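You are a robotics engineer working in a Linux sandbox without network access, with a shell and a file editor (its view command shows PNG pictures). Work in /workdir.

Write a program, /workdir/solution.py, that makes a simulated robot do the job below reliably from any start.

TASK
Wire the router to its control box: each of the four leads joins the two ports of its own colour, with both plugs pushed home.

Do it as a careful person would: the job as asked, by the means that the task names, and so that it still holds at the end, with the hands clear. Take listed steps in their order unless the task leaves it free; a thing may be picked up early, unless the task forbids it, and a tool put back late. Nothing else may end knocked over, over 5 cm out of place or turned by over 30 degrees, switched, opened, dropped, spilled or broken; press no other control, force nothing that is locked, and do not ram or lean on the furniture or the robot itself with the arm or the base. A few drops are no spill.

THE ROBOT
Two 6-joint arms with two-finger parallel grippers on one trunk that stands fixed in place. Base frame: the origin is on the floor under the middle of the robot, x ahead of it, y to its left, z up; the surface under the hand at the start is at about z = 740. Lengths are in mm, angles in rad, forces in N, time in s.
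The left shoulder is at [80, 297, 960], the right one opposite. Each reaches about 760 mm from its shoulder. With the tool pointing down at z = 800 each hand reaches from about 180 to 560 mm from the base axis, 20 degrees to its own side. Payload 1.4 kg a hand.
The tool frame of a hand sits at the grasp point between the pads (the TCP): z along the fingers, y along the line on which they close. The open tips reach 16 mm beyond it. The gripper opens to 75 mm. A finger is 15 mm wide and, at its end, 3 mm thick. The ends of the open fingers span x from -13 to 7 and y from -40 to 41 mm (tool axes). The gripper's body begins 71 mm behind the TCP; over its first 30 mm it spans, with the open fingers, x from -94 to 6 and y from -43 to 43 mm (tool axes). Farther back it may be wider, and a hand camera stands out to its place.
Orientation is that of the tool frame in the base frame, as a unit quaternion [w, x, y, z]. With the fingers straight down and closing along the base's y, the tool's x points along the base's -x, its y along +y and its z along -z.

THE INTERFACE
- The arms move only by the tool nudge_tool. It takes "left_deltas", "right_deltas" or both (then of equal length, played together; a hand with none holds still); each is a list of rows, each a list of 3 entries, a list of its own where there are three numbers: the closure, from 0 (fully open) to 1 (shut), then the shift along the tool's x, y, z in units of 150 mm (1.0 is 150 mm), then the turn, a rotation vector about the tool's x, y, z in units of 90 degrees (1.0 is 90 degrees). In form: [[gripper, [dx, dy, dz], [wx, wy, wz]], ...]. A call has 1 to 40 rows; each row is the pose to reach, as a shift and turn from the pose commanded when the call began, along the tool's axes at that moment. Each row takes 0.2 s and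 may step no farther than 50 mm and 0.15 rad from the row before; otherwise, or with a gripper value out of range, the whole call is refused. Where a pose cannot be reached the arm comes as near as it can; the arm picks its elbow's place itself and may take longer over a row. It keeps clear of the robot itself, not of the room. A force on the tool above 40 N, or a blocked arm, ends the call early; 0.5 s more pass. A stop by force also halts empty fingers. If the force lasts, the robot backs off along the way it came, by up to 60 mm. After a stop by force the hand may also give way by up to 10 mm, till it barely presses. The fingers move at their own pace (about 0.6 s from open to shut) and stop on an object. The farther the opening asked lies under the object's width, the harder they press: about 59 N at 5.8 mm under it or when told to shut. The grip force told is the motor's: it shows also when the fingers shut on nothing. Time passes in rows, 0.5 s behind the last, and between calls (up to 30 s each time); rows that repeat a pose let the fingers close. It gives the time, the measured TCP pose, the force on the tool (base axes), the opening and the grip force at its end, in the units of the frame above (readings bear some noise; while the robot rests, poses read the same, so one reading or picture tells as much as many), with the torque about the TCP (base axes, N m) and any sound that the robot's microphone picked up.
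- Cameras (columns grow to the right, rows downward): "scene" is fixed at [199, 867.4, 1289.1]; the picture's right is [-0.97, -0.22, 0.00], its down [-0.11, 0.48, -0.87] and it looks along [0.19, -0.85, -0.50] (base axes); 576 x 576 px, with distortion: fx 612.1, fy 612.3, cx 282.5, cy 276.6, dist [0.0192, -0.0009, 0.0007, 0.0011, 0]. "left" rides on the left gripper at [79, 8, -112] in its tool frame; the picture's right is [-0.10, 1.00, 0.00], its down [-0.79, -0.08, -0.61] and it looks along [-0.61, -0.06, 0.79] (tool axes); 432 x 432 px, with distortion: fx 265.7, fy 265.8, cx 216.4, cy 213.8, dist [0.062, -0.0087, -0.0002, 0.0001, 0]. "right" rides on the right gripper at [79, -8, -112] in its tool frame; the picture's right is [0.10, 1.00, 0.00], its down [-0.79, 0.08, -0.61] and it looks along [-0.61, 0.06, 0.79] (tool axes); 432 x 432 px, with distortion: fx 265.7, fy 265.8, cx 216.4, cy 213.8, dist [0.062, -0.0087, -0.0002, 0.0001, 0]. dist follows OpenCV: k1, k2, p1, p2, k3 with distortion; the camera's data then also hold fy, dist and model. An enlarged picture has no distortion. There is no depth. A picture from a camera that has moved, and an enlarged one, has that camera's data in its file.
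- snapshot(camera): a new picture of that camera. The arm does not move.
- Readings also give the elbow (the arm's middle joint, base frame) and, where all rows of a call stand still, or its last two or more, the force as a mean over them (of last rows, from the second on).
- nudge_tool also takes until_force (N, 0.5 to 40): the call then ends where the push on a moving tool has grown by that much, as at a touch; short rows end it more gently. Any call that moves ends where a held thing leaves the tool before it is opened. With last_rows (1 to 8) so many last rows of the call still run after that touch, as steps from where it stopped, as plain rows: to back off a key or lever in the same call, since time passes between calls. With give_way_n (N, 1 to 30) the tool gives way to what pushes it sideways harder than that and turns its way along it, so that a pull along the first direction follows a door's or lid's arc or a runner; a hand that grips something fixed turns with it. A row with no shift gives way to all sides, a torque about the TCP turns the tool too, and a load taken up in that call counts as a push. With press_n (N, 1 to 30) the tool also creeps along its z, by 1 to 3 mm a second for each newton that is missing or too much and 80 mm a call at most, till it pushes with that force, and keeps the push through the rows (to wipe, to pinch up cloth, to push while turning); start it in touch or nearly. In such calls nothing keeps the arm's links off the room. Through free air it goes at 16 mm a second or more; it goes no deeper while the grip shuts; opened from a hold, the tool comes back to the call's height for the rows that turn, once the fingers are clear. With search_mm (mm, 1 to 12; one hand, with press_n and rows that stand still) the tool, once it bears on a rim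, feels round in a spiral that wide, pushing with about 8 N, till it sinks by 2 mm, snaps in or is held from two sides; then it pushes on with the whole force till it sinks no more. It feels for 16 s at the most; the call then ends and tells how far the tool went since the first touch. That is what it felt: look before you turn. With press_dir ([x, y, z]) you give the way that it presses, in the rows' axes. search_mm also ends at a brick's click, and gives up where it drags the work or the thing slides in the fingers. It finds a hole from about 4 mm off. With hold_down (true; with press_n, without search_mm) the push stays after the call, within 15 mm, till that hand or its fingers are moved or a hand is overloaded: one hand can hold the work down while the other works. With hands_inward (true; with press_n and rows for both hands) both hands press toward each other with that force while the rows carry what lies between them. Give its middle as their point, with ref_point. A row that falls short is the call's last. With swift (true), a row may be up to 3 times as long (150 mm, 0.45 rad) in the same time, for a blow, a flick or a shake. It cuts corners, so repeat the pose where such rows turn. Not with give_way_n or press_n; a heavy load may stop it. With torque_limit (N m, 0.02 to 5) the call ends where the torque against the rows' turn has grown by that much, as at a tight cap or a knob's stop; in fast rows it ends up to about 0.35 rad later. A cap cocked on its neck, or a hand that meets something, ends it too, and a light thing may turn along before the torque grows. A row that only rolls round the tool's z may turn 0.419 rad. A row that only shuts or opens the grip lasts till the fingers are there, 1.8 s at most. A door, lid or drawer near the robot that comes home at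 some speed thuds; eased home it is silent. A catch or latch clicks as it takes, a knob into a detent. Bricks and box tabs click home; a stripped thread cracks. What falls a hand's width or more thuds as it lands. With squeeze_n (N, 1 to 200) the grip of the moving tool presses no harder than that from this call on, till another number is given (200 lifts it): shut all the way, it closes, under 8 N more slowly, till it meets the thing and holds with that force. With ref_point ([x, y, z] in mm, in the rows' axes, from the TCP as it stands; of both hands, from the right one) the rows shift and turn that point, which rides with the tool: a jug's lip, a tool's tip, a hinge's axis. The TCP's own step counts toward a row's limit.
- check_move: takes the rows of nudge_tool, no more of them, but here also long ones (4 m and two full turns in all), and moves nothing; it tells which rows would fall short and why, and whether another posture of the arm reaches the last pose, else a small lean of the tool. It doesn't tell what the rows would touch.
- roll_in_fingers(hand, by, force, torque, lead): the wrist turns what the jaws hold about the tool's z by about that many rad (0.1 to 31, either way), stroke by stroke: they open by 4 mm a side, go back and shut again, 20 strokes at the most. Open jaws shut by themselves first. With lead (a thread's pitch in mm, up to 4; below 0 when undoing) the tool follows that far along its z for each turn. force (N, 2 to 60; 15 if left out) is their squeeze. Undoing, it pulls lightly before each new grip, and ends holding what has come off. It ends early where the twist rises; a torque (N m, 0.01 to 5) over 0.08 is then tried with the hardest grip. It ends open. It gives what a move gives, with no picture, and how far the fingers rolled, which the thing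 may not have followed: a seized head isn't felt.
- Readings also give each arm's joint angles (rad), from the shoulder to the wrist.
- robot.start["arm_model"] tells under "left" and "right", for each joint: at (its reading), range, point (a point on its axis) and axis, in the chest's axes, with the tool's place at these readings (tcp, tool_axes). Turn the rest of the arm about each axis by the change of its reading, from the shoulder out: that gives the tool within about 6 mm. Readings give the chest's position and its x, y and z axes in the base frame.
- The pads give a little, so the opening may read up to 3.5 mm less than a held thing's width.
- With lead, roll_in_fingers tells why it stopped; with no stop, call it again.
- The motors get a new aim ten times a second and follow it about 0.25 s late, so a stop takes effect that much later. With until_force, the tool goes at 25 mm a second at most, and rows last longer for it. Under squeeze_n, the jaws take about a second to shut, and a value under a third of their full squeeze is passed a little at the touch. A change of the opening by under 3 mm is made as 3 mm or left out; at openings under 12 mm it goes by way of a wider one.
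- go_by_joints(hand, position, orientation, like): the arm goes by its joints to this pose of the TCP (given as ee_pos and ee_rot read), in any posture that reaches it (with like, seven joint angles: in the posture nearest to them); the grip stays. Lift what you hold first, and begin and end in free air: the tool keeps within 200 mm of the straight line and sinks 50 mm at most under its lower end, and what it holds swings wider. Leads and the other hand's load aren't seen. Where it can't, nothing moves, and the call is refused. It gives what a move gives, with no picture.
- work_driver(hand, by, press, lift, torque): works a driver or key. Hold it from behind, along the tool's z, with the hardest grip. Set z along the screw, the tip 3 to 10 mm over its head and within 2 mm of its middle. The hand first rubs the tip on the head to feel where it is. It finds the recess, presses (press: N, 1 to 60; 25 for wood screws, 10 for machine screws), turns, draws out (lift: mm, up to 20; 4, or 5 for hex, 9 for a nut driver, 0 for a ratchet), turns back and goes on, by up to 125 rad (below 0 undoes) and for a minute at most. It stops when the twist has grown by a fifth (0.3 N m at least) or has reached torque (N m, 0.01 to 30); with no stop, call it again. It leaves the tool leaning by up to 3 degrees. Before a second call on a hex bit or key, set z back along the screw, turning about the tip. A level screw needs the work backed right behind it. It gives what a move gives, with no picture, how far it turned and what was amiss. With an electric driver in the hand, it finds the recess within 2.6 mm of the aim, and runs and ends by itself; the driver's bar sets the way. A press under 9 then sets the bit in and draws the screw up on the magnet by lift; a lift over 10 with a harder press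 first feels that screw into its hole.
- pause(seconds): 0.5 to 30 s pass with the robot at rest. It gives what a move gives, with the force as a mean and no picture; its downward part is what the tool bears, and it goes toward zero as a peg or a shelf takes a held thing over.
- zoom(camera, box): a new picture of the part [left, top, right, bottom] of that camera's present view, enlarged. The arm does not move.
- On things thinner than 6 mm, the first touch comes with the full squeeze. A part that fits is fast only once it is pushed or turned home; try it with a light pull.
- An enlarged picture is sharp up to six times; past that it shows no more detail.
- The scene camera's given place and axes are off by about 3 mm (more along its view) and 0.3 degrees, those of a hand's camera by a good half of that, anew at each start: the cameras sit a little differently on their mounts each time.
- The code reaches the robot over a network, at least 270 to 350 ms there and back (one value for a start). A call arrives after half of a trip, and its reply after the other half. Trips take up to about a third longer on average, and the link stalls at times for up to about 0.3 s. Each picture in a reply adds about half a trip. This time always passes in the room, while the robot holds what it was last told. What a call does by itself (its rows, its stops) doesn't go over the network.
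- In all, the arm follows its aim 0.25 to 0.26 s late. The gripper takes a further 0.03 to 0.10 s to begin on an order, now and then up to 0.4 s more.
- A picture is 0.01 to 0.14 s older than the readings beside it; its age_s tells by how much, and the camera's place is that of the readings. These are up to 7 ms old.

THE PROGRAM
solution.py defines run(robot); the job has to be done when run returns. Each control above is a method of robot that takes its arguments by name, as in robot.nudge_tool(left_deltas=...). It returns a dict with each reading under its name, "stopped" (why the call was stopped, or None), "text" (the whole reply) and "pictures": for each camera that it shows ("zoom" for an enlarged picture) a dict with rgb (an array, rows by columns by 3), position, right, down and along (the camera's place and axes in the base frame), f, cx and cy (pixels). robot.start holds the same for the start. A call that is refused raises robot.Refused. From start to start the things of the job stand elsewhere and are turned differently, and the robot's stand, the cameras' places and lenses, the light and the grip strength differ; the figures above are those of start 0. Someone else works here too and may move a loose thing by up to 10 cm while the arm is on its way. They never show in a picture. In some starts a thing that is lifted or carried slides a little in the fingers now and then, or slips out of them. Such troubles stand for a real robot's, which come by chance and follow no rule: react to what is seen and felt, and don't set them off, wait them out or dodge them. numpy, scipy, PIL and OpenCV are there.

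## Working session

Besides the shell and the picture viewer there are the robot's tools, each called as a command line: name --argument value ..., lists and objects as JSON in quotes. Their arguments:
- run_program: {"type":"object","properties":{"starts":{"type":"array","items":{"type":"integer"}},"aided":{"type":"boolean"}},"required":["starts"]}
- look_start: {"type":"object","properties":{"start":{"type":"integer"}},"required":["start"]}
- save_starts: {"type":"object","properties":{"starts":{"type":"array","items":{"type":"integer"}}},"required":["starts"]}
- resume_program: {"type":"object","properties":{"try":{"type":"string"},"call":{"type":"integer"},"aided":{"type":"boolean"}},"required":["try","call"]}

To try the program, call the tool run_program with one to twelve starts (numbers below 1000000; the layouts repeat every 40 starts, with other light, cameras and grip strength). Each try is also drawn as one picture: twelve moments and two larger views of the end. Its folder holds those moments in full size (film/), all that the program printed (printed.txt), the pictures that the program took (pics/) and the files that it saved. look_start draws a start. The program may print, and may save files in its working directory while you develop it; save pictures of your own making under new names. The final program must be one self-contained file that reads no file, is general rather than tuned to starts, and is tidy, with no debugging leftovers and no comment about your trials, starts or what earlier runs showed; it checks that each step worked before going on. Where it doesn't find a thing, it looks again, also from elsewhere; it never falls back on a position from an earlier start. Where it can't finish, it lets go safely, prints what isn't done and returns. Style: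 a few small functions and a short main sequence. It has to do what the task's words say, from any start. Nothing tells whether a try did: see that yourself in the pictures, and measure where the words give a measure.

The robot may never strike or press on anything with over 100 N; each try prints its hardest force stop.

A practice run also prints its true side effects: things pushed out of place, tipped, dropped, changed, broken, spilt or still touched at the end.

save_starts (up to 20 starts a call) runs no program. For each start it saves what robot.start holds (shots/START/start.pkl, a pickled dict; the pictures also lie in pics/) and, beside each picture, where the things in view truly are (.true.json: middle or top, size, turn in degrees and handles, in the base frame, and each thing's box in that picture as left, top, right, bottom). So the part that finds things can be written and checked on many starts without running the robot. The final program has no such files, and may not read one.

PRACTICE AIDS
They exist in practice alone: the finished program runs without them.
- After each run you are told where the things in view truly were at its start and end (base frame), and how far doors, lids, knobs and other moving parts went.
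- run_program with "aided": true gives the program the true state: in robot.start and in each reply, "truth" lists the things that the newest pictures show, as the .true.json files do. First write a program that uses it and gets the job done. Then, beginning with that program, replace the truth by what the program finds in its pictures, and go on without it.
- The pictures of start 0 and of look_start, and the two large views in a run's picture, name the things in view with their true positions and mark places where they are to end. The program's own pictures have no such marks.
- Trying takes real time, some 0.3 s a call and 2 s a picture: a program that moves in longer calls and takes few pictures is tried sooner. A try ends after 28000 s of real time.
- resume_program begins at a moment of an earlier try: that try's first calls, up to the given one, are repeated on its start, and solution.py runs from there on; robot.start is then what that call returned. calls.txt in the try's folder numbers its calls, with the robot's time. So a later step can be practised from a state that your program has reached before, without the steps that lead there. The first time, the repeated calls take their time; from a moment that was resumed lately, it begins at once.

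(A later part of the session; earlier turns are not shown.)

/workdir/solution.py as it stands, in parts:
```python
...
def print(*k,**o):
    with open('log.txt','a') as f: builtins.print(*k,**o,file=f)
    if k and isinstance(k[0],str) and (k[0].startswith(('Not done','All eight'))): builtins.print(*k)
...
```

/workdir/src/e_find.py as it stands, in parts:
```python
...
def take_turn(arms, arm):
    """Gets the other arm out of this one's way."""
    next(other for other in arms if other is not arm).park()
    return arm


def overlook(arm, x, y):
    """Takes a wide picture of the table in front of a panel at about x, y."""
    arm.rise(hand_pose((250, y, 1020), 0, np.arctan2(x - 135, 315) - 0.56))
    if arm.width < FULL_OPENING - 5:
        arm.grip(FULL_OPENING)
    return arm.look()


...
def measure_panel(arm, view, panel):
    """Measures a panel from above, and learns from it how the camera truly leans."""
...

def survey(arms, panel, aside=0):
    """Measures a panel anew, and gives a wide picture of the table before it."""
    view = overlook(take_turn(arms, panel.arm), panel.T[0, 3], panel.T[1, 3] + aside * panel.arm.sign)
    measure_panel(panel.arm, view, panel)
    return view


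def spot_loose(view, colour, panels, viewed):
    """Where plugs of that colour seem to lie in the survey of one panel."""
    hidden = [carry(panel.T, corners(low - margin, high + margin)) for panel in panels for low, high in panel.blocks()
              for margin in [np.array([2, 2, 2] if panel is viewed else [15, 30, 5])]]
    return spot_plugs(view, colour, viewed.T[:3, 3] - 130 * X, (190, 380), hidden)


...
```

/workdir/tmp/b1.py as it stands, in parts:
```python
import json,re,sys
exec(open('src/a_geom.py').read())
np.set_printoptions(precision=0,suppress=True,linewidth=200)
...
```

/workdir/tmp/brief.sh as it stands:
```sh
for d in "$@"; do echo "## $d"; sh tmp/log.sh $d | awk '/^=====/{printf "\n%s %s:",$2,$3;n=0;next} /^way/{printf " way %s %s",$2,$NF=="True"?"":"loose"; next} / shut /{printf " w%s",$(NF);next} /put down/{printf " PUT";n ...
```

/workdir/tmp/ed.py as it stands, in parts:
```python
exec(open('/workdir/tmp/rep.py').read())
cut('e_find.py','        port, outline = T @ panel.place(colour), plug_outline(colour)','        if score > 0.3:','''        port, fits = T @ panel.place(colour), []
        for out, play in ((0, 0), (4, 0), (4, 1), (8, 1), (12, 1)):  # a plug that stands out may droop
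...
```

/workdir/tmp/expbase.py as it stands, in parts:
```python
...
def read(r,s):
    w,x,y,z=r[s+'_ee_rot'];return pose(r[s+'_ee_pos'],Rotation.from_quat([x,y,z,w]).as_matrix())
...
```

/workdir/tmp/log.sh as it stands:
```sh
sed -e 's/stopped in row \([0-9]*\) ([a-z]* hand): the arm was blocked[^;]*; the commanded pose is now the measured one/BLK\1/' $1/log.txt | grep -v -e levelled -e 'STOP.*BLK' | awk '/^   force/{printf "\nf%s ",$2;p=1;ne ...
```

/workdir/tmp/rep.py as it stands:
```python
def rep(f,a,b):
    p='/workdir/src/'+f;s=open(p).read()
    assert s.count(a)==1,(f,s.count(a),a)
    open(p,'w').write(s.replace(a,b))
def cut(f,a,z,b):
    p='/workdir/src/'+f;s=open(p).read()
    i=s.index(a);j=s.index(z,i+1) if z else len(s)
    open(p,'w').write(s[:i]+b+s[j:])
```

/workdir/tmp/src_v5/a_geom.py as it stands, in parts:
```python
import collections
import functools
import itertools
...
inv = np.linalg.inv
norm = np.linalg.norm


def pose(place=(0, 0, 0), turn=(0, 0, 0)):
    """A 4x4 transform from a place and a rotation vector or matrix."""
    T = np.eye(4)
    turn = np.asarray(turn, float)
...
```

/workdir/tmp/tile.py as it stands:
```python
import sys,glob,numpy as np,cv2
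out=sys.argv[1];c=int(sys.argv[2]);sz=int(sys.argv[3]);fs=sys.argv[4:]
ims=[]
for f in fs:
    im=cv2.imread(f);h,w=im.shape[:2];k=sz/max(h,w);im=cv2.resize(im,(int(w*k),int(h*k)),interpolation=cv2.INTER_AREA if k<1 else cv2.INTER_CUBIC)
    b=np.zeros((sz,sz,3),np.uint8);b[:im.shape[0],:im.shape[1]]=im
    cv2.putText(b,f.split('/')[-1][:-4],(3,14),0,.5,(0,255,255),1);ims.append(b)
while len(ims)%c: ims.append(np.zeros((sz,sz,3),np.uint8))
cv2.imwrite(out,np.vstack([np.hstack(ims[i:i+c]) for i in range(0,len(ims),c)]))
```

run_program --starts '[38,21,22,34,6,9,10,23,7,16,27,3]'

```text
start 38: the program ran to its end; ended at 747 s after 433 calls; force stops 0; side effects: none; picture: runs/030_start38/film.png
truly, at the start (base frame, mm): yellow lead middle [287.0, 116.0, 743.0]; yellow plug middle [289.0, 375.0, 748.0], turned 0.0 degrees; yellow plug middle [286.0, -144.0, 748.0], turned 180.0 degrees; red lead middle [341.0, 161.0, 743.0]; red plug middle [338.0, 421.0, 748.0], turned 1.0 degrees; red plug middle [344.0, -98.0, 748.0], turned -179.0 degrees; green lead middle [413.0, 93.0, 743.0]; green plug middle [409.0, 355.0, 748.0], turned 1.0 degrees; green plug middle [422.0, -169.0, 748.0], turned -178.0 degrees; blue lead middle [439.0, 174.0, 743.0]; blue plug middle [443.0, 435.0, 748.0], turned -1.0 degrees; blue plug middle [433.0, -88.0, 748.0], turned 174.0 degrees; short divider middle [430.0, -229.0, 789.0], turned 0.0 degrees; short divider middle [430.0, -275.0, 789.0], turned 0.0 degrees; side slat middle [410.0, -330.0, 763.0], turned 0.0 degrees; side slat middle [410.0, -368.0, 763.0], turned 0.0 degrees
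truly, at the end (base frame, mm): yellow lead middle [393.0, 115.0, 776.0]; yellow plug middle [473.0, 323.0, 785.0], turned -89.0 degrees; yellow plug middle [473.0, -89.0, 785.0], turned -91.0 degrees; red lead middle [347.0, 163.0, 760.0]; red plug middle [473.0, 277.0, 785.0], turned -90.0 degrees; red plug middle [473.0, 49.0, 785.0], turned -90.0 degrees; green lead middle [354.0, 96.0, 759.0]; green plug middle [475.0, 231.0, 785.0], turned -90.0 degrees; green plug middle [475.0, -43.0, 785.0], turned -90.0 degrees; blue lead middle [379.0, 185.0, 758.0]; blue plug middle [474.0, 369.0, 785.0], turned -90.0 degrees; blue plug middle [474.0, 3.0, 785.0], turned -89.0 degrees; side slat middle [410.0, -406.0, 763.0], turned 0.0 degrees; side slat middle [410.0, -368.0, 763.0], turned 0.0 degrees; handle bar middle [312.0, -590.0, 749.0], turned -90.0 degrees; side slat middle [410.0, -330.0, 763.0], turned 0.0 degrees
All eight plugs are home.

start 21: the program ran to its end; ended at 705 s after 426 calls; force stops 0; side effects: none; picture: runs/030_start21/film.png
truly, at the start (base frame, mm): yellow lead middle [296.0, 39.0, 743.0]; yellow plug middle [284.0, 296.0, 748.0], turned 2.0 degrees; yellow plug middle [318.0, -219.0, 748.0], turned -176.0 degrees; red lead middle [318.0, 133.0, 744.0]; red plug middle [307.0, 391.0, 748.0], turned 1.0 degrees; red plug middle [319.0, -123.0, 748.0], turned -176.0 degrees; green lead middle [435.0, 35.0, 745.0]; green plug middle [401.0, 292.0, 748.0], turned 5.0 degrees; green plug middle [451.0, -223.0, 748.0], turned -176.0 degrees; blue lead middle [418.0, 111.0, 743.0]; blue plug middle [426.0, 371.0, 748.0], turned -3.0 degrees; blue plug middle [424.0, -147.0, 748.0], turned -170.0 degrees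; short divider middle [430.0, -279.0, 789.0], turned 0.0 degrees; short divider middle [430.0, -325.0, 789.0], turned 0.0 degrees; side slat middle [410.0, -380.0, 763.0], turned 0.0 degrees
truly, at the end (base frame, mm): yellow lead middle [394.0, 65.0, 776.0]; yellow plug middle [473.0, 273.0, 785.0], turned -89.0 degrees; yellow plug middle [473.0, -139.0, 785.0], turned -90.0 degrees; red lead middle [347.0, 112.0, 759.0]; red plug middle [473.0, 227.0, 785.0], turned -90.0 degrees; red plug middle [473.0, -1.0, 785.0], turned -90.0 degrees; green lead middle [370.0, 32.0, 759.0]; green plug middle [475.0, 181.0, 785.0], turned -90.0 degrees; green plug middle [475.0, -93.0, 785.0], turned -90.0 degrees; blue lead middle [379.0, 130.0, 758.0]; blue plug middle [474.0, 319.0, 785.0], turned -90.0 degrees; blue plug middle [474.0, -47.0, 785.0], turned -90.0 degrees; side slat middle [410.0, -456.0, 763.0], turned 0.0 degrees; side slat middle [410.0, -418.0, 763.0], turned 0.0 degrees; side slat middle [410.0, -380.0, 763.0], turned 0.0 degrees; short divider middle [430.0, -325.0, 789.0], turned 0.0 degrees
All eight plugs are home.

start 22: the program ran to its end; ended at 806 s after 471 calls; force stops 0; side effects: none; picture: runs/030_start22/film.png
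truly, at the start (base frame, mm): yellow lead middle [344.0, 141.0, 743.0]; yellow plug middle [346.0, 400.0, 748.0], turned 0.0 degrees; yellow plug middle [343.0, -119.0, 748.0], turned 180.0 degrees; red lead middle [395.0, 160.0, 743.0]; red plug middle [395.0, 420.0, 748.0], turned 0.0 degrees; red plug middle [395.0, -100.0, 748.0], turned -180.0 degrees; green lead middle [413.0, 76.0, 743.0]; green plug middle [450.0, 335.0, 748.0], turned -8.0 degrees; green plug middle [379.0, -184.0, 748.0], turned 173.0 degrees; blue lead middle [487.0, 191.0, 743.0]; blue plug middle [479.0, 452.0, 748.0], turned 2.0 degrees; blue plug middle [498.0, -70.0, 748.0], turned -178.0 degrees; short divider middle [480.0, -229.0, 789.0], turned 0.0 degrees; short divider middle [480.0, -275.0, 789.0], turned 0.0 degrees; side slat middle [460.0, -330.0, 763.0], turned 0.0 degrees
truly, at the end (base frame, mm): yellow lead middle [442.0, 116.0, 775.0]; yellow plug middle [523.0, 323.0, 785.0], turned -89.0 degrees; yellow plug middle [522.0, -89.0, 786.0], turned -90.0 degrees; red lead middle [400.0, 169.0, 759.0]; red plug middle [523.0, 277.0, 785.0], turned -90.0 degrees; red plug middle [523.0, 49.0, 785.0], turned -91.0 degrees; green lead middle [411.0, 102.0, 759.0]; green plug middle [525.0, 231.0, 785.0], turned -90.0 degrees; green plug middle [525.0, -43.0, 785.0], turned -90.0 degrees; blue lead middle [428.0, 185.0, 758.0]; blue plug middle [524.0, 369.0, 785.0], turned -89.0 degrees; blue plug middle [524.0, 3.0, 785.0], turned -91.0 degrees; handle bar middle [362.0, -590.0, 749.0], turned -90.0 degrees; side slat middle [460.0, -406.0, 763.0], turned 0.0 degrees; side slat middle [460.0, -368.0, 763.0], turned 0.0 degrees; side slat middle [460.0, -330.0,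 763.0], turned 0.0 degrees
All eight plugs are home.

start 34: the program ran to its end; ended at 734 s after 429 calls; force stops 0; side effects: none; picture: runs/030_start34/film.png
truly, at the start (base frame, mm): yellow lead middle [364.0, 16.0, 744.0]; yellow plug middle [332.0, 270.0, 748.0], turned -3.0 degrees; yellow plug middle [380.0, -237.0, 748.0], turned 168.0 degrees; red lead middle [371.0, -2.0, 743.0]; red plug middle [396.0, 256.0, 748.0], turned 4.0 degrees; red plug middle [331.0, -259.0, 748.0], turned 173.0 degrees; green lead middle [436.0, 45.0, 743.0]; green plug middle [440.0, 307.0, 748.0], turned -1.0 degrees; green plug middle [433.0, -217.0, 748.0], turned 179.0 degrees; blue lead middle [499.0, 80.0, 743.0]; blue plug middle [484.0, 341.0, 748.0], turned 4.0 degrees; blue plug middle [518.0, -181.0, 748.0], turned -176.0 degrees; short divider middle [480.0, -279.0, 789.0], turned 0.0 degrees; short divider middle [480.0, -325.0, 789.0], turned 0.0 degrees; side slat middle [460.0, -380.0, 763.0], turned 0.0 degrees
truly, at the end (base frame, mm): yellow lead middle [444.0, 65.0, 773.0]; yellow plug middle [523.0, 272.0, 785.0], turned -88.0 degrees; yellow plug middle [523.0, -139.0, 785.0], turned -90.0 degrees; red lead middle [397.0, 114.0, 760.0]; red plug middle [523.0, 227.0, 785.0], turned -90.0 degrees; red plug middle [523.0, -1.0, 785.0], turned -90.0 degrees; green lead middle [405.0, 46.0, 758.0]; green plug middle [525.0, 181.0, 785.0], turned -90.0 degrees; green plug middle [525.0, -93.0, 785.0], turned -90.0 degrees; blue lead middle [430.0, 135.0, 758.0]; blue plug middle [524.0, 319.0, 785.0], turned -89.0 degrees; blue plug middle [524.0, -47.0, 785.0], turned -90.0 degrees; side slat middle [460.0,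 -456.0, 763.0], turned 0.0 degrees; side slat middle [460.0, -418.0, 763.0], turned 0.0 degrees; side slat middle [460.0, -380.0, 763.0], turned 0.0 degrees; handle bar middle [362.0, -640.0, 749.0], turned -90.0 degrees
All eight plugs are home.

start 6: the program ran to its end; ended at 764 s after 448 calls; force stops 0; side effects: none; picture: runs/030_start6/film.png
truly, at the start (base frame, mm): yellow lead middle [289.0, 141.0, 743.0]; yellow plug middle [288.0, 401.0, 748.0], turned 0.0 degrees; yellow plug middle [290.0, -118.0, 748.0], turned -180.0 degrees; red lead middle [335.0, 113.0, 743.0]; red plug middle [328.0, 373.0, 748.0], turned 1.0 degrees; red plug middle [342.0, -146.0, 748.0], turned -179.0 degrees; green lead middle [378.0, 33.0, 743.0]; green plug middle [372.0, 295.0, 748.0], turned 2.0 degrees; green plug middle [386.0, -229.0, 748.0], turned -178.0 degrees; blue lead middle [441.0, 57.0, 743.0]; blue plug middle [436.0, 318.0, 748.0], turned 1.0 degrees; blue plug middle [449.0, -205.0, 748.0], turned -179.0 degrees; short divider middle [430.0, -279.0, 789.0], turned 0.0 degrees; short divider middle [430.0, -325.0, 789.0], turned 0.0 degrees; side slat middle [410.0, -380.0, 763.0], turned 0.0 degrees; side slat middle [410.0, -418.0, 763.0], turned 0.0 degrees
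truly, at the end (base frame, mm): yellow lead middle [392.0, 65.0, 776.0]; yellow plug middle [473.0, 272.0, 785.0], turned -88.0 degrees; yellow plug middle [473.0, -139.0, 785.0], turned -90.0 degrees; red lead middle [347.0, 110.0, 760.0]; red plug middle [473.0, 227.0, 785.0], turned -90.0 degrees; red plug middle [473.0, -1.0, 785.0], turned -90.0 degrees; green lead middle [354.0, 45.0, 759.0]; green plug middle [475.0, 181.0, 785.0], turned -90.0 degrees; green plug middle [475.0, -93.0, 785.0], turned -90.0 degrees; blue lead middle [380.0, 135.0, 758.0]; blue plug middle [474.0, 319.0, 785.0], turned -90.0 degrees; blue plug middle [474.0, -47.0, 785.0], turned -89.0 degrees; side slat middle [410.0, -456.0, 763.0], turned 0.0 degrees; side slat middle [410.0, -418.0, 763.0], turned 0.0 degrees; side slat middle [410.0, -380.0, 763.0], turned 0.0 degrees; short divider middle [430.0, -325.0, 789.0], turned 0.0 degrees
All eight plugs are home.

start 9: the program ran to its end; ended at 758 s after 442 calls; force stops 0; side effects: none; picture: runs/030_start9/film.png
truly, at the start (base frame, mm): yellow lead middle [353.0, 89.0, 743.0]; yellow plug middle [355.0, 349.0, 748.0], turned 0.0 degrees; yellow plug middle [351.0, -170.0, 748.0], turned 180.0 degrees; red lead middle [396.0, 95.0, 744.0]; red plug middle [397.0, 354.0, 748.0], turned -2.0 degrees; red plug middle [397.0, -163.0, 748.0], turned -176.0 degrees; green lead middle [404.0, -9.0, 744.0]; green plug middle [436.0, 248.0, 748.0], turned -9.0 degrees; green plug middle [358.0, -265.0, 748.0], turned 162.0 degrees; blue lead middle [497.0, 43.0, 743.0]; blue plug middle [483.0, 304.0, 748.0], turned 3.0 degrees; blue plug middle [513.0, -218.0, 748.0], turned -177.0 degrees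; short divider middle [480.0, -329.0, 789.0], turned 0.0 degrees; short divider middle [480.0, -375.0, 789.0], turned 0.0 degrees; side slat middle [460.0, -430.0, 763.0], turned 0.0 degrees; side slat middle [460.0, -468.0, 763.0], turned 0.0 degrees
truly, at the end (base frame, mm): yellow lead middle [440.0, 19.0, 782.0]; yellow plug middle [523.0, 223.0, 785.0], turned -89.0 degrees; yellow plug middle [523.0, -189.0, 785.0], turned -90.0 degrees; red lead middle [424.0, 82.0, 790.0]; red plug middle [523.0, 177.0, 785.0], turned -150.0 degrees; red plug middle [523.0, -51.0, 785.0], turned -142.0 degrees; green lead middle [428.0, 14.0, 766.0]; green plug middle [525.0, 131.0, 785.0], turned -90.0 degrees; green plug middle [525.0, -143.0, 785.0], turned -72.0 degrees; blue lead middle [431.0, 85.0, 757.0]; blue plug middle [525.0, 269.0, 785.0], turned -90.0 degrees; blue plug middle [524.0, -97.0, 785.0], turned -90.0 degrees; side slat middle [460.0, -468.0, 763.0], turned 0.0 degrees; side slat middle [460.0, -506.0, 763.0], turned 0.0 degrees; side slat middle [460.0, -430.0, 763.0], turned 0.0 degrees; short divider middle [480.0, -375.0, 789.0], turned 0.0 degrees
All eight plugs are home.

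start 10: the program ran to its end; ended at 773 s after 462 calls; force stops 0; side effects: none; picture: runs/030_start10/film.png
truly, at the start (base frame, mm): yellow lead middle [333.0, 26.0, 743.0]; yellow plug middle [331.0, 285.0, 748.0], turned 0.0 degrees; yellow plug middle [335.0, -234.0, 748.0], turned -180.0 degrees; red lead middle [384.0, 143.0, 743.0]; red plug middle [389.0, 402.0, 748.0], turned -1.0 degrees; red plug middle [380.0, -117.0, 748.0], turned 179.0 degrees; green lead middle [415.0, 39.0, 743.0]; green plug middle [435.0, 300.0, 748.0], turned -4.0 degrees; green plug middle [395.0, -222.0, 748.0], turned 176.0 degrees; blue lead middle [511.0, 136.0, 743.0]; blue plug middle [538.0, 396.0, 748.0], turned -6.0 degrees; blue plug middle [487.0, -124.0, 748.0], turned 174.0 degrees; short divider middle [480.0, -279.0, 789.0], turned 0.0 degrees; short divider middle [480.0, -325.0, 789.0], turned 0.0 degrees; side slat middle [460.0, -380.0, 763.0], turned 0.0 degrees
truly, at the end (base frame, mm): yellow lead middle [443.0, 65.0, 776.0]; yellow plug middle [523.0, 273.0, 785.0], turned -89.0 degrees; yellow plug middle [523.0, -139.0, 785.0], turned -90.0 degrees; red lead middle [397.0, 112.0, 759.0]; red plug middle [523.0, 227.0, 785.0], turned -90.0 degrees; red plug middle [523.0, -1.0, 785.0], turned -90.0 degrees; green lead middle [405.0, 45.0, 759.0]; green plug middle [525.0, 181.0, 785.0], turned -90.0 degrees; green plug middle [525.0, -93.0, 785.0], turned -90.0 degrees; blue lead middle [429.0, 135.0, 758.0]; blue plug middle [524.0, 319.0, 785.0], turned -90.0 degrees; blue plug middle [524.0, -47.0, 785.0], turned -90.0 degrees; side slat middle [460.0, -456.0, 763.0], turned 0.0 degrees; side slat middle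 [460.0, -418.0, 763.0], turned 0.0 degrees; side slat middle [460.0, -380.0, 763.0], turned 0.0 degrees; handle bar middle [362.0, -640.0, 749.0], turned -90.0 degrees
All eight plugs are home.

start 23: the program ran to its end; ended at 848 s after 493 calls; force stops 0; side effects: none; picture: runs/030_start23/film.png
truly, at the start (base frame, mm): yellow lead middle [304.0, 2.0, 744.0]; yellow plug middle [297.0, 260.0, 749.0], turned 8.0 degrees; yellow plug middle [307.0, -257.0, 748.0], turned -179.0 degrees; red lead middle [325.0, 91.0, 744.0]; red plug middle [305.0, 349.0, 748.0], turned 5.0 degrees; red plug middle [341.0, -167.0, 748.0], turned -176.0 degrees; green lead middle [404.0, -2.0, 743.0]; green plug middle [394.0, 260.0, 748.0], turned 2.0 degrees; green plug middle [416.0, -264.0, 748.0], turned -178.0 degrees; blue lead middle [452.0, 0.0, 743.0]; blue plug middle [449.0, 262.0, 748.0], turned 1.0 degrees; blue plug middle [457.0, -261.0, 748.0], turned -179.0 degrees; short divider middle [430.0, -329.0, 789.0], turned 0.0 degrees; short divider middle [430.0, -375.0, 789.0], turned 0.0 degrees; side slat middle [410.0, -430.0, 763.0], turned 0.0 degrees
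truly, at the end (base frame, mm): yellow lead middle [394.0, 15.0, 773.0]; yellow plug middle [473.0, 223.0, 785.0], turned -89.0 degrees; yellow plug middle [473.0, -189.0, 785.0], turned -90.0 degrees; red lead middle [348.0, 65.0, 759.0]; red plug middle [473.0, 177.0, 785.0], turned -90.0 degrees; red plug middle [473.0, -51.0, 785.0], turned -90.0 degrees; green lead middle [355.0, -5.0, 758.0]; green plug middle [475.0, 131.0, 785.0], turned -90.0 degrees; green plug middle [475.0, -143.0, 785.0], turned -90.0 degrees; blue lead middle [379.0, 85.0, 758.0]; blue plug middle [474.0, 269.0, 785.0], turned -90.0 degrees; blue plug middle [474.0, -97.0, 785.0], turned -90.0 degrees; side slat middle [410.0, -468.0, 763.0], turned 0.0 degrees; side slat middle [410.0, -506.0, 763.0], turned 0.0 degrees; side slat middle [410.0, -430.0, 763.0], turned 0.0 degrees; short divider middle [430.0, -375.0, 789.0], turned 0.0 degrees
All eight plugs are home.

start 7: the program ran to its end; ended at 878 s after 488 calls; force stops 0; side effects: none; picture: runs/030_start7/film.png
truly, at the start (base frame, mm): yellow lead middle [302.0, 120.0, 743.0]; yellow plug middle [281.0, 379.0, 748.0], turned 5.0 degrees; yellow plug middle [323.0, -138.0, 748.0], turned -175.0 degrees; red lead middle [330.0, 205.0, 743.0]; red plug middle [308.0, 464.0, 748.0], turned 5.0 degrees; red plug middle [354.0, -54.0, 748.0], turned -175.0 degrees; green lead middle [398.0, 158.0, 743.0]; green plug middle [402.0, 420.0, 748.0], turned -1.0 degrees; green plug middle [396.0, -104.0, 748.0], turned 179.0 degrees; blue lead middle [452.0, 240.0, 743.0]; blue plug middle [461.0, 501.0, 748.0], turned -2.0 degrees; blue plug middle [445.0, -21.0, 748.0], turned 178.0 degrees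; short divider middle [430.0, -225.0, 789.0], turned 0.0 degrees; side slat middle [410.0, -280.0, 763.0], turned 0.0 degrees; side slat middle [410.0, -318.0, 763.0], turned 0.0 degrees; side slat middle [410.0, -356.0, 763.0], turned 0.0 degrees
truly, at the end (base frame, mm): yellow lead middle [392.0, 166.0, 775.0]; yellow plug middle [473.0, 373.0, 785.0], turned -89.0 degrees; yellow plug middle [473.0, -38.0, 785.0], turned -92.0 degrees; red lead middle [347.0, 213.0, 759.0]; red plug middle [473.0, 327.0, 785.0], turned -90.0 degrees; red plug middle [473.0, 99.0, 785.0], turned -90.0 degrees; green lead middle [354.0, 145.0, 759.0]; green plug middle [475.0, 281.0, 785.0], turned -90.0 degrees; green plug middle [475.0, 7.0, 785.0], turned -90.0 degrees; blue lead middle [379.0, 235.0, 758.0]; blue plug middle [475.0, 419.0, 785.0], turned -90.0 degrees; blue plug middle [475.0, 53.0, 785.0], turned -90.0 degrees; handle bar middle [312.0, -540.0, 749.0], turned -90.0 degrees; side slat middle [410.0, -356.0, 763.0], turned 0.0 degrees; side slat middle [410.0, -318.0, 763.0], turned 0.0 degrees; caddy floor middle [465.0, -540.0, 749.0], turned -90.0 degrees
All eight plugs are home.

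start 16: the program ran to its end; ended at 794 s after 477 calls; force stops 0; side effects: none; picture: runs/030_start16/film.png
truly, at the start (base frame, mm): yellow lead middle [292.0, 42.0, 743.0]; yellow plug middle [294.0, 302.0, 748.0], turned -1.0 degrees; yellow plug middle [289.0, -217.0, 748.0], turned 179.0 degrees; red lead middle [325.0, 129.0, 743.0]; red plug middle [328.0, 388.0, 748.0], turned -1.0 degrees; red plug middle [323.0, -131.0, 748.0], turned 179.0 degrees; green lead middle [353.0, 41.0, 743.0]; green plug middle [368.0, 303.0, 748.0], turned -3.0 degrees; green plug middle [339.0, -221.0, 748.0], turned 177.0 degrees; blue lead middle [448.0, 118.0, 743.0]; blue plug middle [437.0, 379.0, 748.0], turned 3.0 degrees; blue plug middle [461.0, -144.0, 748.0], turned -177.0 degrees; short divider middle [430.0, -279.0, 789.0], turned 0.0 degrees; short divider middle [430.0, -325.0, 789.0], turned 0.0 degrees; side slat middle [410.0, -380.0, 763.0], turned 0.0 degrees; side slat middle [410.0, -418.0, 763.0], turned 0.0 degrees
truly, at the end (base frame, mm): yellow lead middle [392.0, 65.0, 776.0]; yellow plug middle [473.0, 272.0, 785.0], turned -89.0 degrees; yellow plug middle [473.0, -139.0, 785.0], turned -90.0 degrees; red lead middle [347.0, 113.0, 759.0]; red plug middle [473.0, 227.0, 785.0], turned -90.0 degrees; red plug middle [473.0, -1.0, 785.0], turned -90.0 degrees; green lead middle [354.0, 45.0, 759.0]; green plug middle [475.0, 181.0, 785.0], turned -90.0 degrees; green plug middle [475.0, -93.0, 785.0], turned -91.0 degrees; blue lead middle [379.0, 135.0, 758.0]; blue plug middle [474.0, 319.0, 785.0], turned -90.0 degrees; blue plug middle [474.0, -47.0, 785.0], turned -90.0 degrees; side slat middle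 [410.0, -456.0, 763.0], turned 0.0 degrees; side slat middle [410.0, -418.0, 763.0], turned 0.0 degrees; side slat middle [410.0, -380.0, 763.0], turned 0.0 degrees; short divider middle [430.0, -325.0, 789.0], turned 0.0 degrees
All eight plugs are home.

start 27: the program ran to its end; ended at 759 s after 453 calls; force stops 0; side effects: none; picture: runs/030_start27/film.png
truly, at the start (base frame, mm): yellow lead middle [303.0, -61.0, 743.0]; yellow plug middle [318.0, 198.0, 748.0], turned -4.0 degrees; yellow plug middle [287.0, -320.0, 748.0], turned 177.0 degrees; red lead middle [329.0, 9.0, 743.0]; red plug middle [339.0, 268.0, 748.0], turned -2.0 degrees; red plug middle [320.0, -251.0, 748.0], turned 178.0 degrees; green lead middle [382.0, -56.0, 743.0]; green plug middle [373.0, 206.0, 748.0], turned 2.0 degrees; green plug middle [392.0, -318.0, 748.0], turned -178.0 degrees; blue lead middle [458.0, 1.0, 743.0]; blue plug middle [463.0, 262.0, 748.0], turned -1.0 degrees; blue plug middle [455.0, -261.0, 748.0], turned 179.0 degrees; short divider middle [430.0, -379.0, 789.0], turned 0.0 degrees; short divider middle [430.0, -425.0, 789.0], turned 0.0 degrees; side slat middle [410.0, -480.0, 763.0], turned 0.0 degrees; end panel middle [600.0, -450.0, 885.0], turned 180.0 degrees
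truly, at the end (base frame, mm): yellow lead middle [392.0, -35.0, 775.0]; yellow plug middle [473.0, 173.0, 785.0], turned -89.0 degrees; yellow plug middle [473.0, -239.0, 785.0], turned -90.0 degrees; red lead middle [348.0, 12.0, 759.0]; red plug middle [473.0, 127.0, 785.0], turned -90.0 degrees; red plug middle [473.0, -101.0, 785.0], turned -90.0 degrees; green lead middle [355.0, -56.0, 759.0]; green plug middle [475.0, 81.0, 785.0], turned -90.0 degrees; green plug middle [475.0, -193.0, 785.0], turned -90.0 degrees; blue lead middle [379.0, 36.0, 757.0]; blue plug middle [474.0, 219.0, 785.0], turned -90.0 degrees; blue plug middle [474.0, -147.0, 785.0], turned -90.0 degrees; short divider middle [430.0, -425.0, 789.0], turned 0.0 degrees; side slat middle [410.0, -480.0, 763.0], turned 0.0 degrees; short divider middle [430.0, -379.0, 789.0], turned 0.0 degrees; side slat middle [410.0, -518.0, 763.0], turned 0.0 degrees
All eight plugs are home.

start 3: the program ran to its end; ended at 838 s after 463 calls; force stops 0; side effects: none; picture: runs/030_start3/film.png
truly, at the start (base frame, mm): yellow lead middle [371.0, 83.0, 744.0]; yellow plug middle [319.0, 334.0, 748.0], turned 18.0 degrees; yellow plug middle [372.0, -173.0, 748.0], turned -179.0 degrees; red lead middle [377.0, 242.0, 744.0]; red plug middle [365.0, 501.0, 748.0], turned -1.0 degrees; red plug middle [445.0, 0.0, 751.0], turned -146.0 degrees; green lead middle [442.0, 191.0, 743.0]; green plug middle [451.0, 453.0, 748.0], turned -2.0 degrees; green plug middle [435.0, -71.0, 748.0], turned 178.0 degrees; blue lead middle [517.0, 130.0, 743.0]; blue plug middle [505.0, 391.0, 748.0], turned 3.0 degrees; blue plug middle [531.0, -131.0, 748.0], turned -177.0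 degrees; side slat middle [460.0, -356.0, 763.0], turned 0.0 degrees; side slat middle [460.0, -318.0, 763.0], turned 0.0 degrees; side slat middle [460.0, -280.0, 763.0], turned 0.0 degrees; handle bar middle [362.0, -540.0, 749.0], turned -90.0 degrees
truly, at the end (base frame, mm): yellow lead middle [442.0, 165.0, 773.0]; yellow plug middle [522.0, 372.0, 785.0], turned -88.0 degrees; yellow plug middle [523.0, -38.0, 785.0], turned -92.0 degrees; red lead middle [397.0, 215.0, 760.0]; red plug middle [523.0, 327.0, 785.0], turned -90.0 degrees; red plug middle [523.0, 99.0, 785.0], turned -90.0 degrees; green lead middle [405.0, 143.0, 758.0]; green plug middle [525.0, 281.0, 785.0], turned -90.0 degrees; green plug middle [525.0, 7.0, 785.0], turned -89.0 degrees; blue lead middle [429.0, 233.0, 758.0]; blue plug middle [524.0, 419.0, 785.0], turned -89.0 degrees; blue plug middle [524.0, 53.0, 785.0], turned -90.0 degrees; handle bar middle [362.0, -540.0, 749.0], turned -90.0 degrees; side slat middle [460.0, -356.0, 763.0], turned 0.0 degrees; side slat middle [460.0, -318.0, 763.0], turned 0.0 degrees; side slat middle [460.0, -280.0, 763.0], turned 0.0 degrees
All eight plugs are home.
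```

```bash
cd /workdir; cp -r src tmp/src_v6; grep -H "^order" runs/030_*/log.txt | cut -c10-; sh tmp/brief.sh runs/030_* | grep -v '^[a-z]* [a-z]*: way [0-9.]*  w[0-9.]* f19s*$' | grep -v '^$\|^All'; grep -h "pop\|thud" runs/030_*/log.txt | cut -c1-150
```

```text
start10/log.txt:order ['gl', 'bl', 'br', 'gr', 'rl', 'rr', 'yl', 'yr']
start16/log.txt:order ['gl', 'bl', 'br', 'gr', 'rl', 'rr', 'yl', 'yr']
start21/log.txt:order ['gl', 'bl', 'br', 'gr', 'rl', 'rr', 'yl', 'yr']
start22/log.txt:order ['gl', 'bl', 'br', 'gr', 'rl', 'rr', 'yl', 'yr']
start23/log.txt:order ['gl', 'bl', 'br', 'gr', 'rl', 'rr', 'yl', 'yr']
start27/log.txt:order ['gl', 'bl', 'br', 'gr', 'rl', 'rr', 'yl', 'yr']
start3/log.txt:order ['bl', 'br', 'gl', 'rr', 'gr', 'rl', 'yl', 'yr']
start34/log.txt:order ['gl', 'rl', 'bl', 'br', 'gr', 'rr', 'yl', 'yr']
start38/log.txt:order ['gl', 'bl', 'br', 'gr', 'rl', 'rr', 'yl', 'yr']
start6/log.txt:order ['gl', 'bl', 'br', 'gr', 'rl', 'rr', 'yl', 'yr']
start7/log.txt:order ['gl', 'bl', 'br', 'gr', 'rl', 'rr', 'yl', 'yr']
start9/log.txt:order ['gl', 'bl', 'br', 'gr', 'rl', 'rr', 'yl', 'yr']
## runs/030_start10
blue left: way 50.0 loose w17.1 PUT !the plug needs a better place for a firm grasp!
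red left: way 1.0  w14.9 f19 f25s
## runs/030_start16
red right: way 1.0  w15.0 PUT !the plug is not clearly seen in the fingers!
yellow right: way 39.0 loose w15.2 PUT !the plug needs a better place for a firm grasp!
## runs/030_start21
yellow left: way 1.0  w15.1 f19 f25s
## runs/030_start22
yellow right: way 31.0  w15.0 f12 f19s
## runs/030_start23
blue left: way 22.0 loose w17.1 PUT !the plug needs a better place for a firm grasp!
blue left: way 1.0  w16.7 !the plug sits badly in the fingers!
blue left: f19 f25s
## runs/030_start27
blue left: way 38.0 loose w18.3 PUT !the plug is not clearly seen in the fingers!
## runs/030_start3
blue left: way 29.0 loose w17.2 PUT !the plug needs a better place for a firm grasp!
## runs/030_start34
## runs/030_start38
## runs/030_start6
yellow right: way 46.0 loose w14.7 PUT !the plug needs a better place for a firm grasp!
## runs/030_start7
blue left: way 18.0 loose w17.6 PUT !the plug needs a better place for a firm grasp!
## runs/030_start9
green left: way 1.0  w14.7 f12 f19 f25
```

View /workdir/runs/030_start9/film.png

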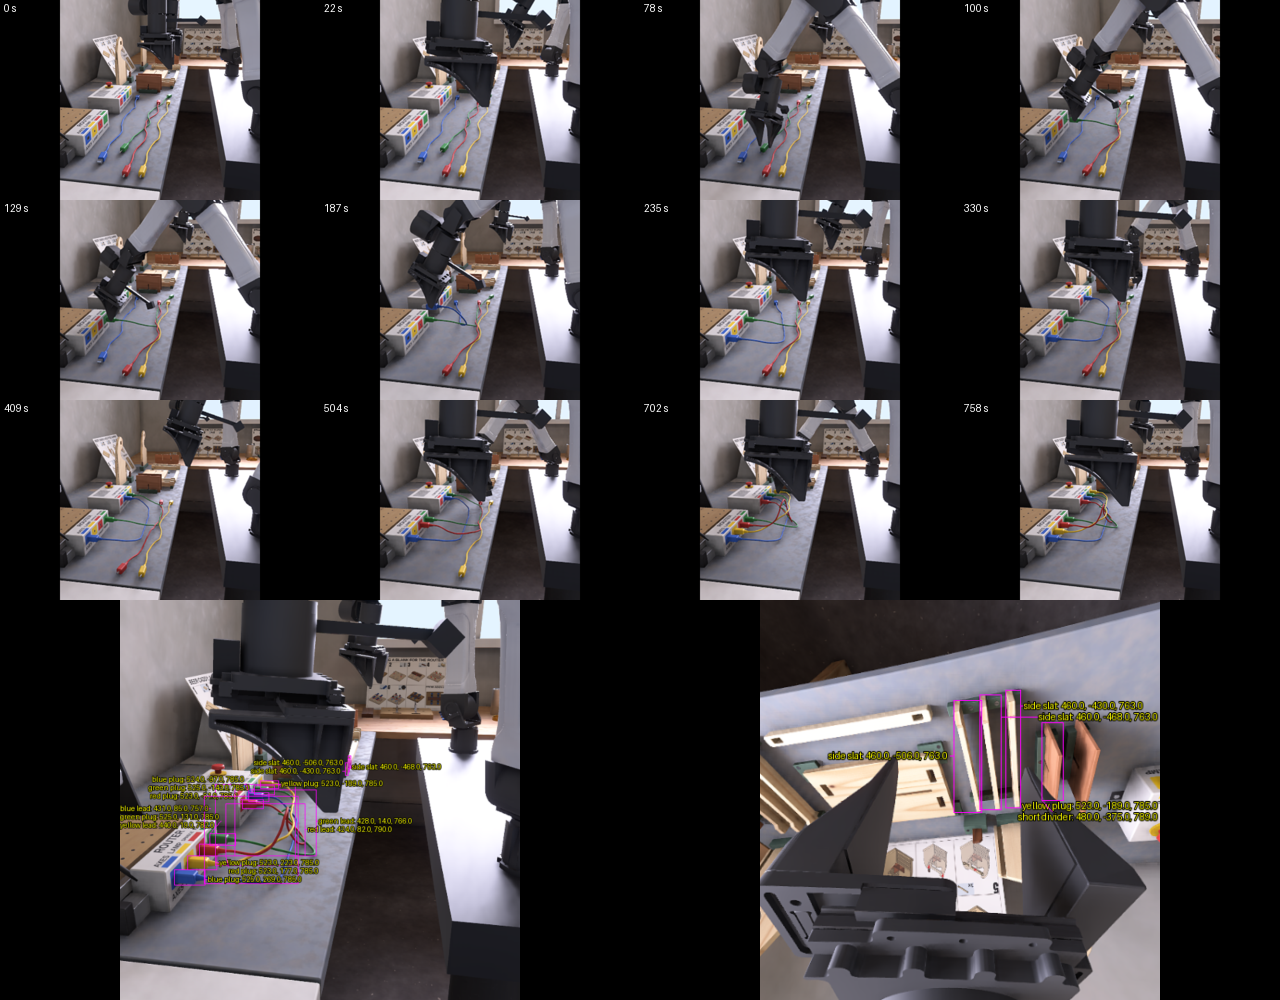

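```bash
cd /workdir && grep -c "PANEL\|REFUSED" runs/0{18,20,26,27,30}_*/log.txt | grep -v ":0"; grep -B9 "not clearly" runs/030_start16/log.txt runs/030_start27/log.txt | cut -c6-190; sh tmp/log.sh runs/030_start23 | grep -B12 -A22 "sits badly" | cut -c1-150
```

```text
030_start16/log.txt-way 1.0 (0.0 0.0 0.3 | 0.0 0.0 0.0) 31 True
030_start16/log.txt-[100] plug red 0.87 (316.1 -153.4 754.5 | -0.4 -2.8 -91.6)
030_start16/log.txt-[101] plug red 0.86 (317.0 -152.2 755.2 | -0.2 -2.2 -91.6)
030_start16/log.txt-470s l down 17 [ 0.9  1.7  0.6  0.1 -0.1 -0.2] F [-1.  3.  3.] w 30.6  
030_start16/log.txt-472s l down 9 [-2.7 -1.6 -2.7 -0.6  0.7 -0.3] F [ 1. -0.  3.] w 30.6  
030_start16/log.txt-473s l down 0 [ 1.1  0.9  2.2 -0.1 -0.2 -0.2] F [ 1. -0.  3.] w 30.6  
030_start16/log.txt-478s l shut  F [-2.  0.  2.] w 15.0  
030_start16/log.txt-[102] held 0.26 (-0.9 -0.3 0.7 | -0.4 -2.6 -0.7)
030_start16/log.txt-488s l put down (345.6 -148.3 748.0 | 0.0 0.0 -95.2) F [ 3. -2.  5.] w 15.0  
030_start16/log.txt:red plug, right box: the plug is not clearly seen in the fingers

030_start27/log.txt-way 38.0 (0.0 0.0 3.6 | -22.0 0.0 0.0) 27 False
030_start27/log.txt-[25] plug blue 1.0 (467.2 273.6 747.5 | -2.4 3.2 89.7)
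030_start27/log.txt-[26] plug blue 0.99 (466.3 274.7 748.5 | -2.4 2.9 89.6)
030_start27/log.txt-156s l down 17 [ 0.1  0.1  0.8  0.  -0.2  0.1] F [-3. -1.  4.] w 26.9  
030_start27/log.txt-158s l down 9 [-0.7 -1.9  1.9 -0.6 -0.2 -0.1] F [-3. -1.  4.] w 26.9  
030_start27/log.txt-159s l down 0 [-0.3  0.5 -0.8 -0.  -0.5  0.2] F [-1. -1.  3.] w 26.9  
030_start27/log.txt-161s l shut  F [-4. -1.  6.] w 18.3  
030_start27/log.txt-[27] held 0.26 (-1.2 -1.7 2.4 | -0.4 -7.4 0.2)
030_start27/log.txt-172s l put down (420.3 274.9 748.0 | 0.0 0.0 90.1) F [-1.  0.  7.] w 16.7  
030_start27/log.txt:blue plug, left box: the plug is not clearly seen in the fingers
[40] [41] held 0.54 (1.1 0.0 -3.8 | 0.2 -1.0 -0.1)
236s l tip (-10.9 -1.1 3.1 | -0.1 -7.5 -0.2) 0.47 F [ 0. -1.  3.] w 16.7  
[42] [43] held 0.62 (-4.3 -0.0 -0.1 | 0.1 -16.2 -0.1)
240s l tip (-12.6 0.1 10.8 | -0.1 -18.3 -0.2) 0.48 F [-7. -2.  1.] w 16.7  
[44] 243s l tip (-14.9 -0.2 12.8 | 0.3 -6.0 -0.2) 0.46 F [-7. -0.  1.] w 16.7  
[45] 246s l tip (-9.2 -0.6 3.4 | -0.0 -2.1 -0.1) 0.42 F [-7. -1.  2.] w 16.7  
[46] 248s l tip (-6.0 -0.8 -0.1 | -0.0 -0.6 -0.0) 0.42 F [-8. -0.  1.] w 16.7  
[47] 251s l tip (-3.4 0.3 0.5 | -0.1 -0.5 0.2) 0.44 F [-8. -1.  1.] w 16.7  
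[48] 253s l tip (-1.4 -0.4 0.4 | -0.4 0.0 -0.1) 0.46 F [-8. -1.  1.] w 16.7  
[49] 256s l tip (1.3 -0.5 -1.4 | -0.4 0.3 -0.1) 0.46 F [-4. -1.  0.] w 16.7  
[50] 258s l tip (1.6 -0.1 -1.4 | -0.4 0.3 -0.1) 0.46 F [-6. -1.  1.] w 16.7  
f8 [51] 263s l tip (6.7 -0.1 -0.7 | -0.4 0.0 -0.1) 0.50 F [-17.  -1.  -0.] w 16.7  
blue plug, left box: the plug sits badly in the fingers
===== blue left 10
[52] green 0.47 -0.6; blue 0.73 7.3; panel blue 0.95 (485.9 192.1 785.0 | 0.0 0.2 -0.2)
[53] [54] [55] [56] [57] held 0.77 (0.1 -0.1 1.1 | -0.8 -1.5 -0.6)
f10 [58] 301s l tip (7.5 0.1 0.0 | -0.7 -1.6 -0.3) 0.49 F [-11.  -2.   2.] w 16.7  
f19 [59] 305s l tip (8.9 0.1 0.1 | -0.6 -1.6 -0.3) 0.47 F [-1. -0. -1.] w 16.7 BLK7 
f25 [60] 310s l tip (13.3 -0.2 0.1 | -0.5 -0.5 -0.3) 0.50 F [ 1.  0. -2.] w 16.7 BLK14 snap
===== blue right 7
326s r SYNC moved [ 1.3  1.8  2.5  0.5 -0.5 -0.2] [  2.5  10.4 -20.8   3.1   9.6  10.8] F [-3. -4. -4.] w 75.1  
[61] panel red 1.0 (487.9 -115.3 785.0 | 0.0 0.5 1.4)
[62] plug blue 0.93 (444.2 -164.6 745.7 | 1.6 -0.9 -65.1)
costs {'left': 11, 'right': 1}
[63] plug blue 0.96 (440.0 -167.3 749.3 | -0.1 -0.7 -64.9)
way 1.0 (0.0 0.0 0.3 | 0.0 0.0 0.0) 33 True
[64] plug blue 0.95 (441.4 -166.2 749.1 | -1.0 0.1 -64.7)
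[65] plug blue 0.93 (441.3 -165.5 749.6 | -0.7 0.9 -64.5)
346s r down 17 [ 0.7 -1.6 -1.5  0.5  0.1  0.3] F [-4. -2.  2.] w 32.9  
348s r down 9 [0.4 0.6 1.3 1.4 0.1 0.4] F [-5. -3.  2.] w 32.9  
349s r down 0 [-0.5  1.4  1.5  1.6 -0.1  1. ] F [-6. -3.  2.] w 32.9  
353s r shut  F [-3. -3.  1.] w 16.9  
[66] held 0.65 (-0.2 -1.1 0.6 | 1.3 -0.4 0.1)
[67] [68] held 0.81 (-0.1 0.0 0.4 | 1.5 0.1 -0.2)
[69] 368s r tip (-22.5 -0.2 -4.0 | -0.2 0.5 0.4) 0.43 F [-0.  2.  3.] w 16.9  
```

```bash
cd /workdir && python3 tmp/tile.py tmp/t.png 4 400 runs/030_start16/d10{1,2}.jpg runs/030_start27/d027.jpg runs/030_start23/d0{39,41,43,51,52}.jpg
```

```text
(no output)
```

View /workdir/tmp/t.png

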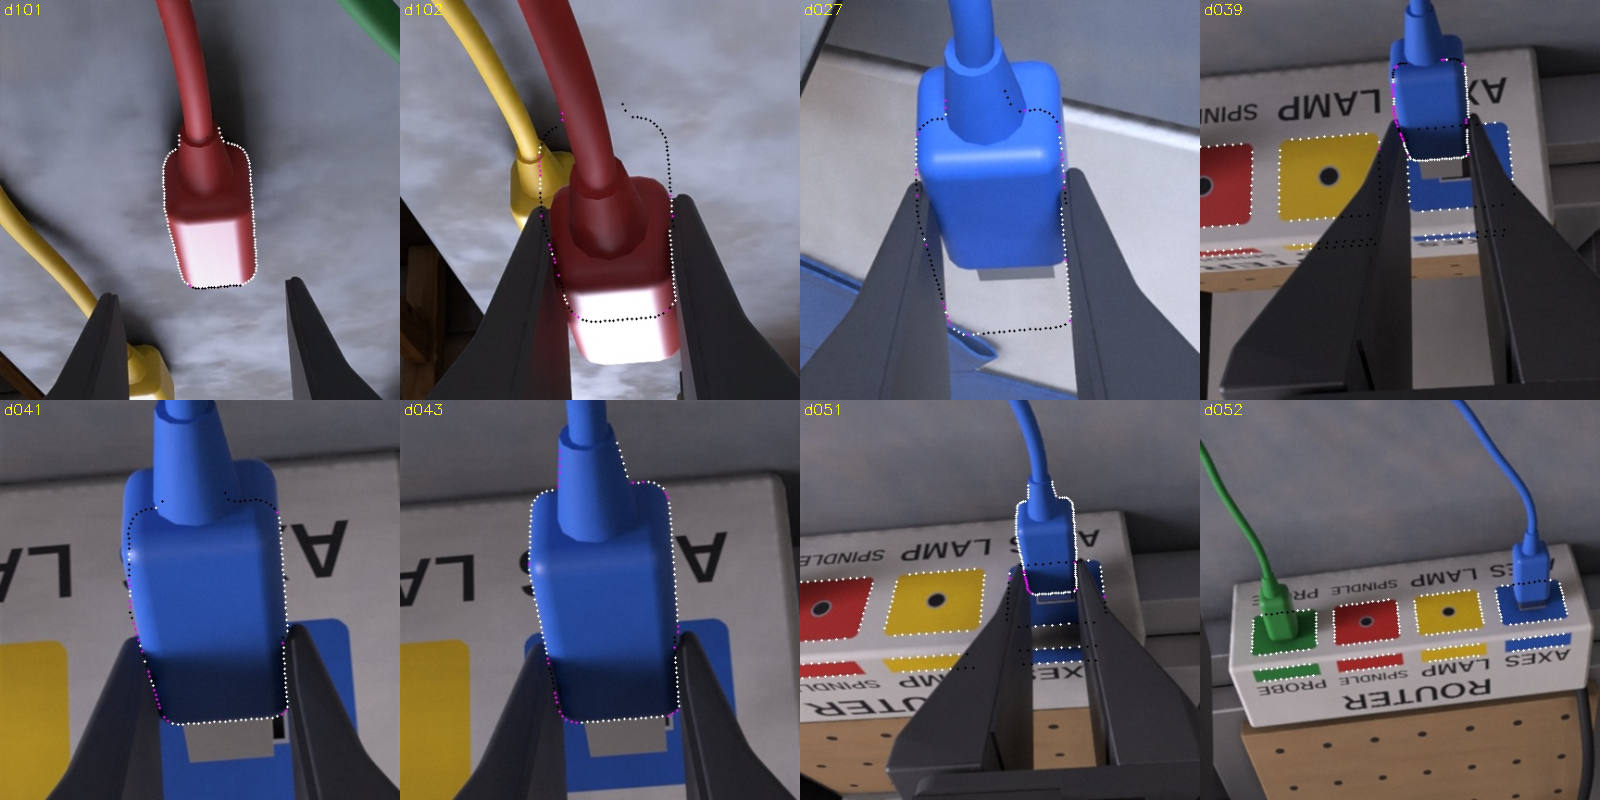

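```bash
cd /workdir && cat > tmp/e.py <<'E'
exec(open('/workdir/tmp/rep.py').read())
cut('e_find.py','def survey(','def spot_loose(','''def survey(arms, panel, aside=0):
    """Measures a panel anew, from further aside if need be, and gives a wide picture of the table before it."""
    for shift in (aside, aside + 60, aside - 60):
        view = overlook(take_turn(arms, panel.arm), panel.T[0, 3], panel.T[1, 3] + shift * panel.arm.sign)
        if measure_panel(panel.arm, view, panel):
            break
    return view


''')
rep('a_geom.py','import collections\n','''"""Wires the router to its control box: each lead's two plugs go into the ports of its colour.

Plugs and ports are found by fitting their outlines in the hand cameras' pictures. Each plug is taken from
the table, steered into its port by sight and pushed home; at the end all ports are checked.
Lengths are in mm, angles in rad, forces in N.
"""
import collections
''')
rep('a_geom.py','''norm = np.linalg.norm


''','''norm = np.linalg.norm


# ---------------------------------------------------------------- geometry

''')
E
python3 tmp/e.py; cat > final.sh <<'E'
cat src/[a-y]_*.py | grep -v '#D$' > solution.py
E
sh final.sh && python3 - <<'E'
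import ast,re,builtins,collections
s=open('/workdir/solution.py').read();t=ast.parse(s)
print(len(s.split('\n')),'lines; long:',[(i+1,len(l)) for i,l in enumerate(s.split('\n')) if len(l)>120])
names=collections.Counter(n.id for n in ast.walk(t) if isinstance(n,ast.Name) and isinstance(n.ctx,ast.Load))
attrs=collections.Counter(n.attr for n in ast.walk(t) if isinstance(n,ast.Attribute) and isinstance(n.ctx,ast.Load))
defs={n.name for n in ast.walk(t) if isinstance(n,(ast.FunctionDef,ast.ClassDef))}
stored={n.id for n in ast.walk(t) if isinstance(n,ast.Name) and isinstance(n.ctx,ast.Store)}
args={a.arg for n in ast.walk(t) if isinstance(n,ast.arguments) for a in n.args+([n.vararg] if n.vararg else [])+([n.kwarg] if n.kwarg else [])}
imps={(a.asname or a.name) for n in ast.walk(t) if isinstance(n,(ast.Import,ast.ImportFrom)) for a in n.names}
print('unused defs',[d for d in defs if not names[d] and not attrs[d]])
print('unused stored',[d for d in stored|imps|args if not names[d] and not attrs[d]])
print('undefined',[n for n in names if n not in defs|stored|args|imps and not hasattr(builtins,n)])
print('unread attrs',{n.attr for n in ast.walk(t) if isinstance(n,ast.Attribute) and isinstance(n.ctx,ast.Store)}-set(attrs))
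print([l for l in s.split('\n') if re.search(r'print\(|open\(|say\(|draw\(|truth',l)])
E
```

```text
1148 lines; long: [(264, 122), (374, 131), (678, 126), (711, 121), (740, 125), (818, 127), (957, 121), (973, 128)]
unused defs ['run', '__init__']
unused stored ['_']
undefined ['reason', 'speed']
unread attrs set()
['    def withdraw(self):', '            insertion.withdraw()', '            print(f"{colour} plug, {panel.arm.side} box: {reason}")', '    print("Not done: " + "; ".join(undone) if undone else "All eight plugs are home.")']
```

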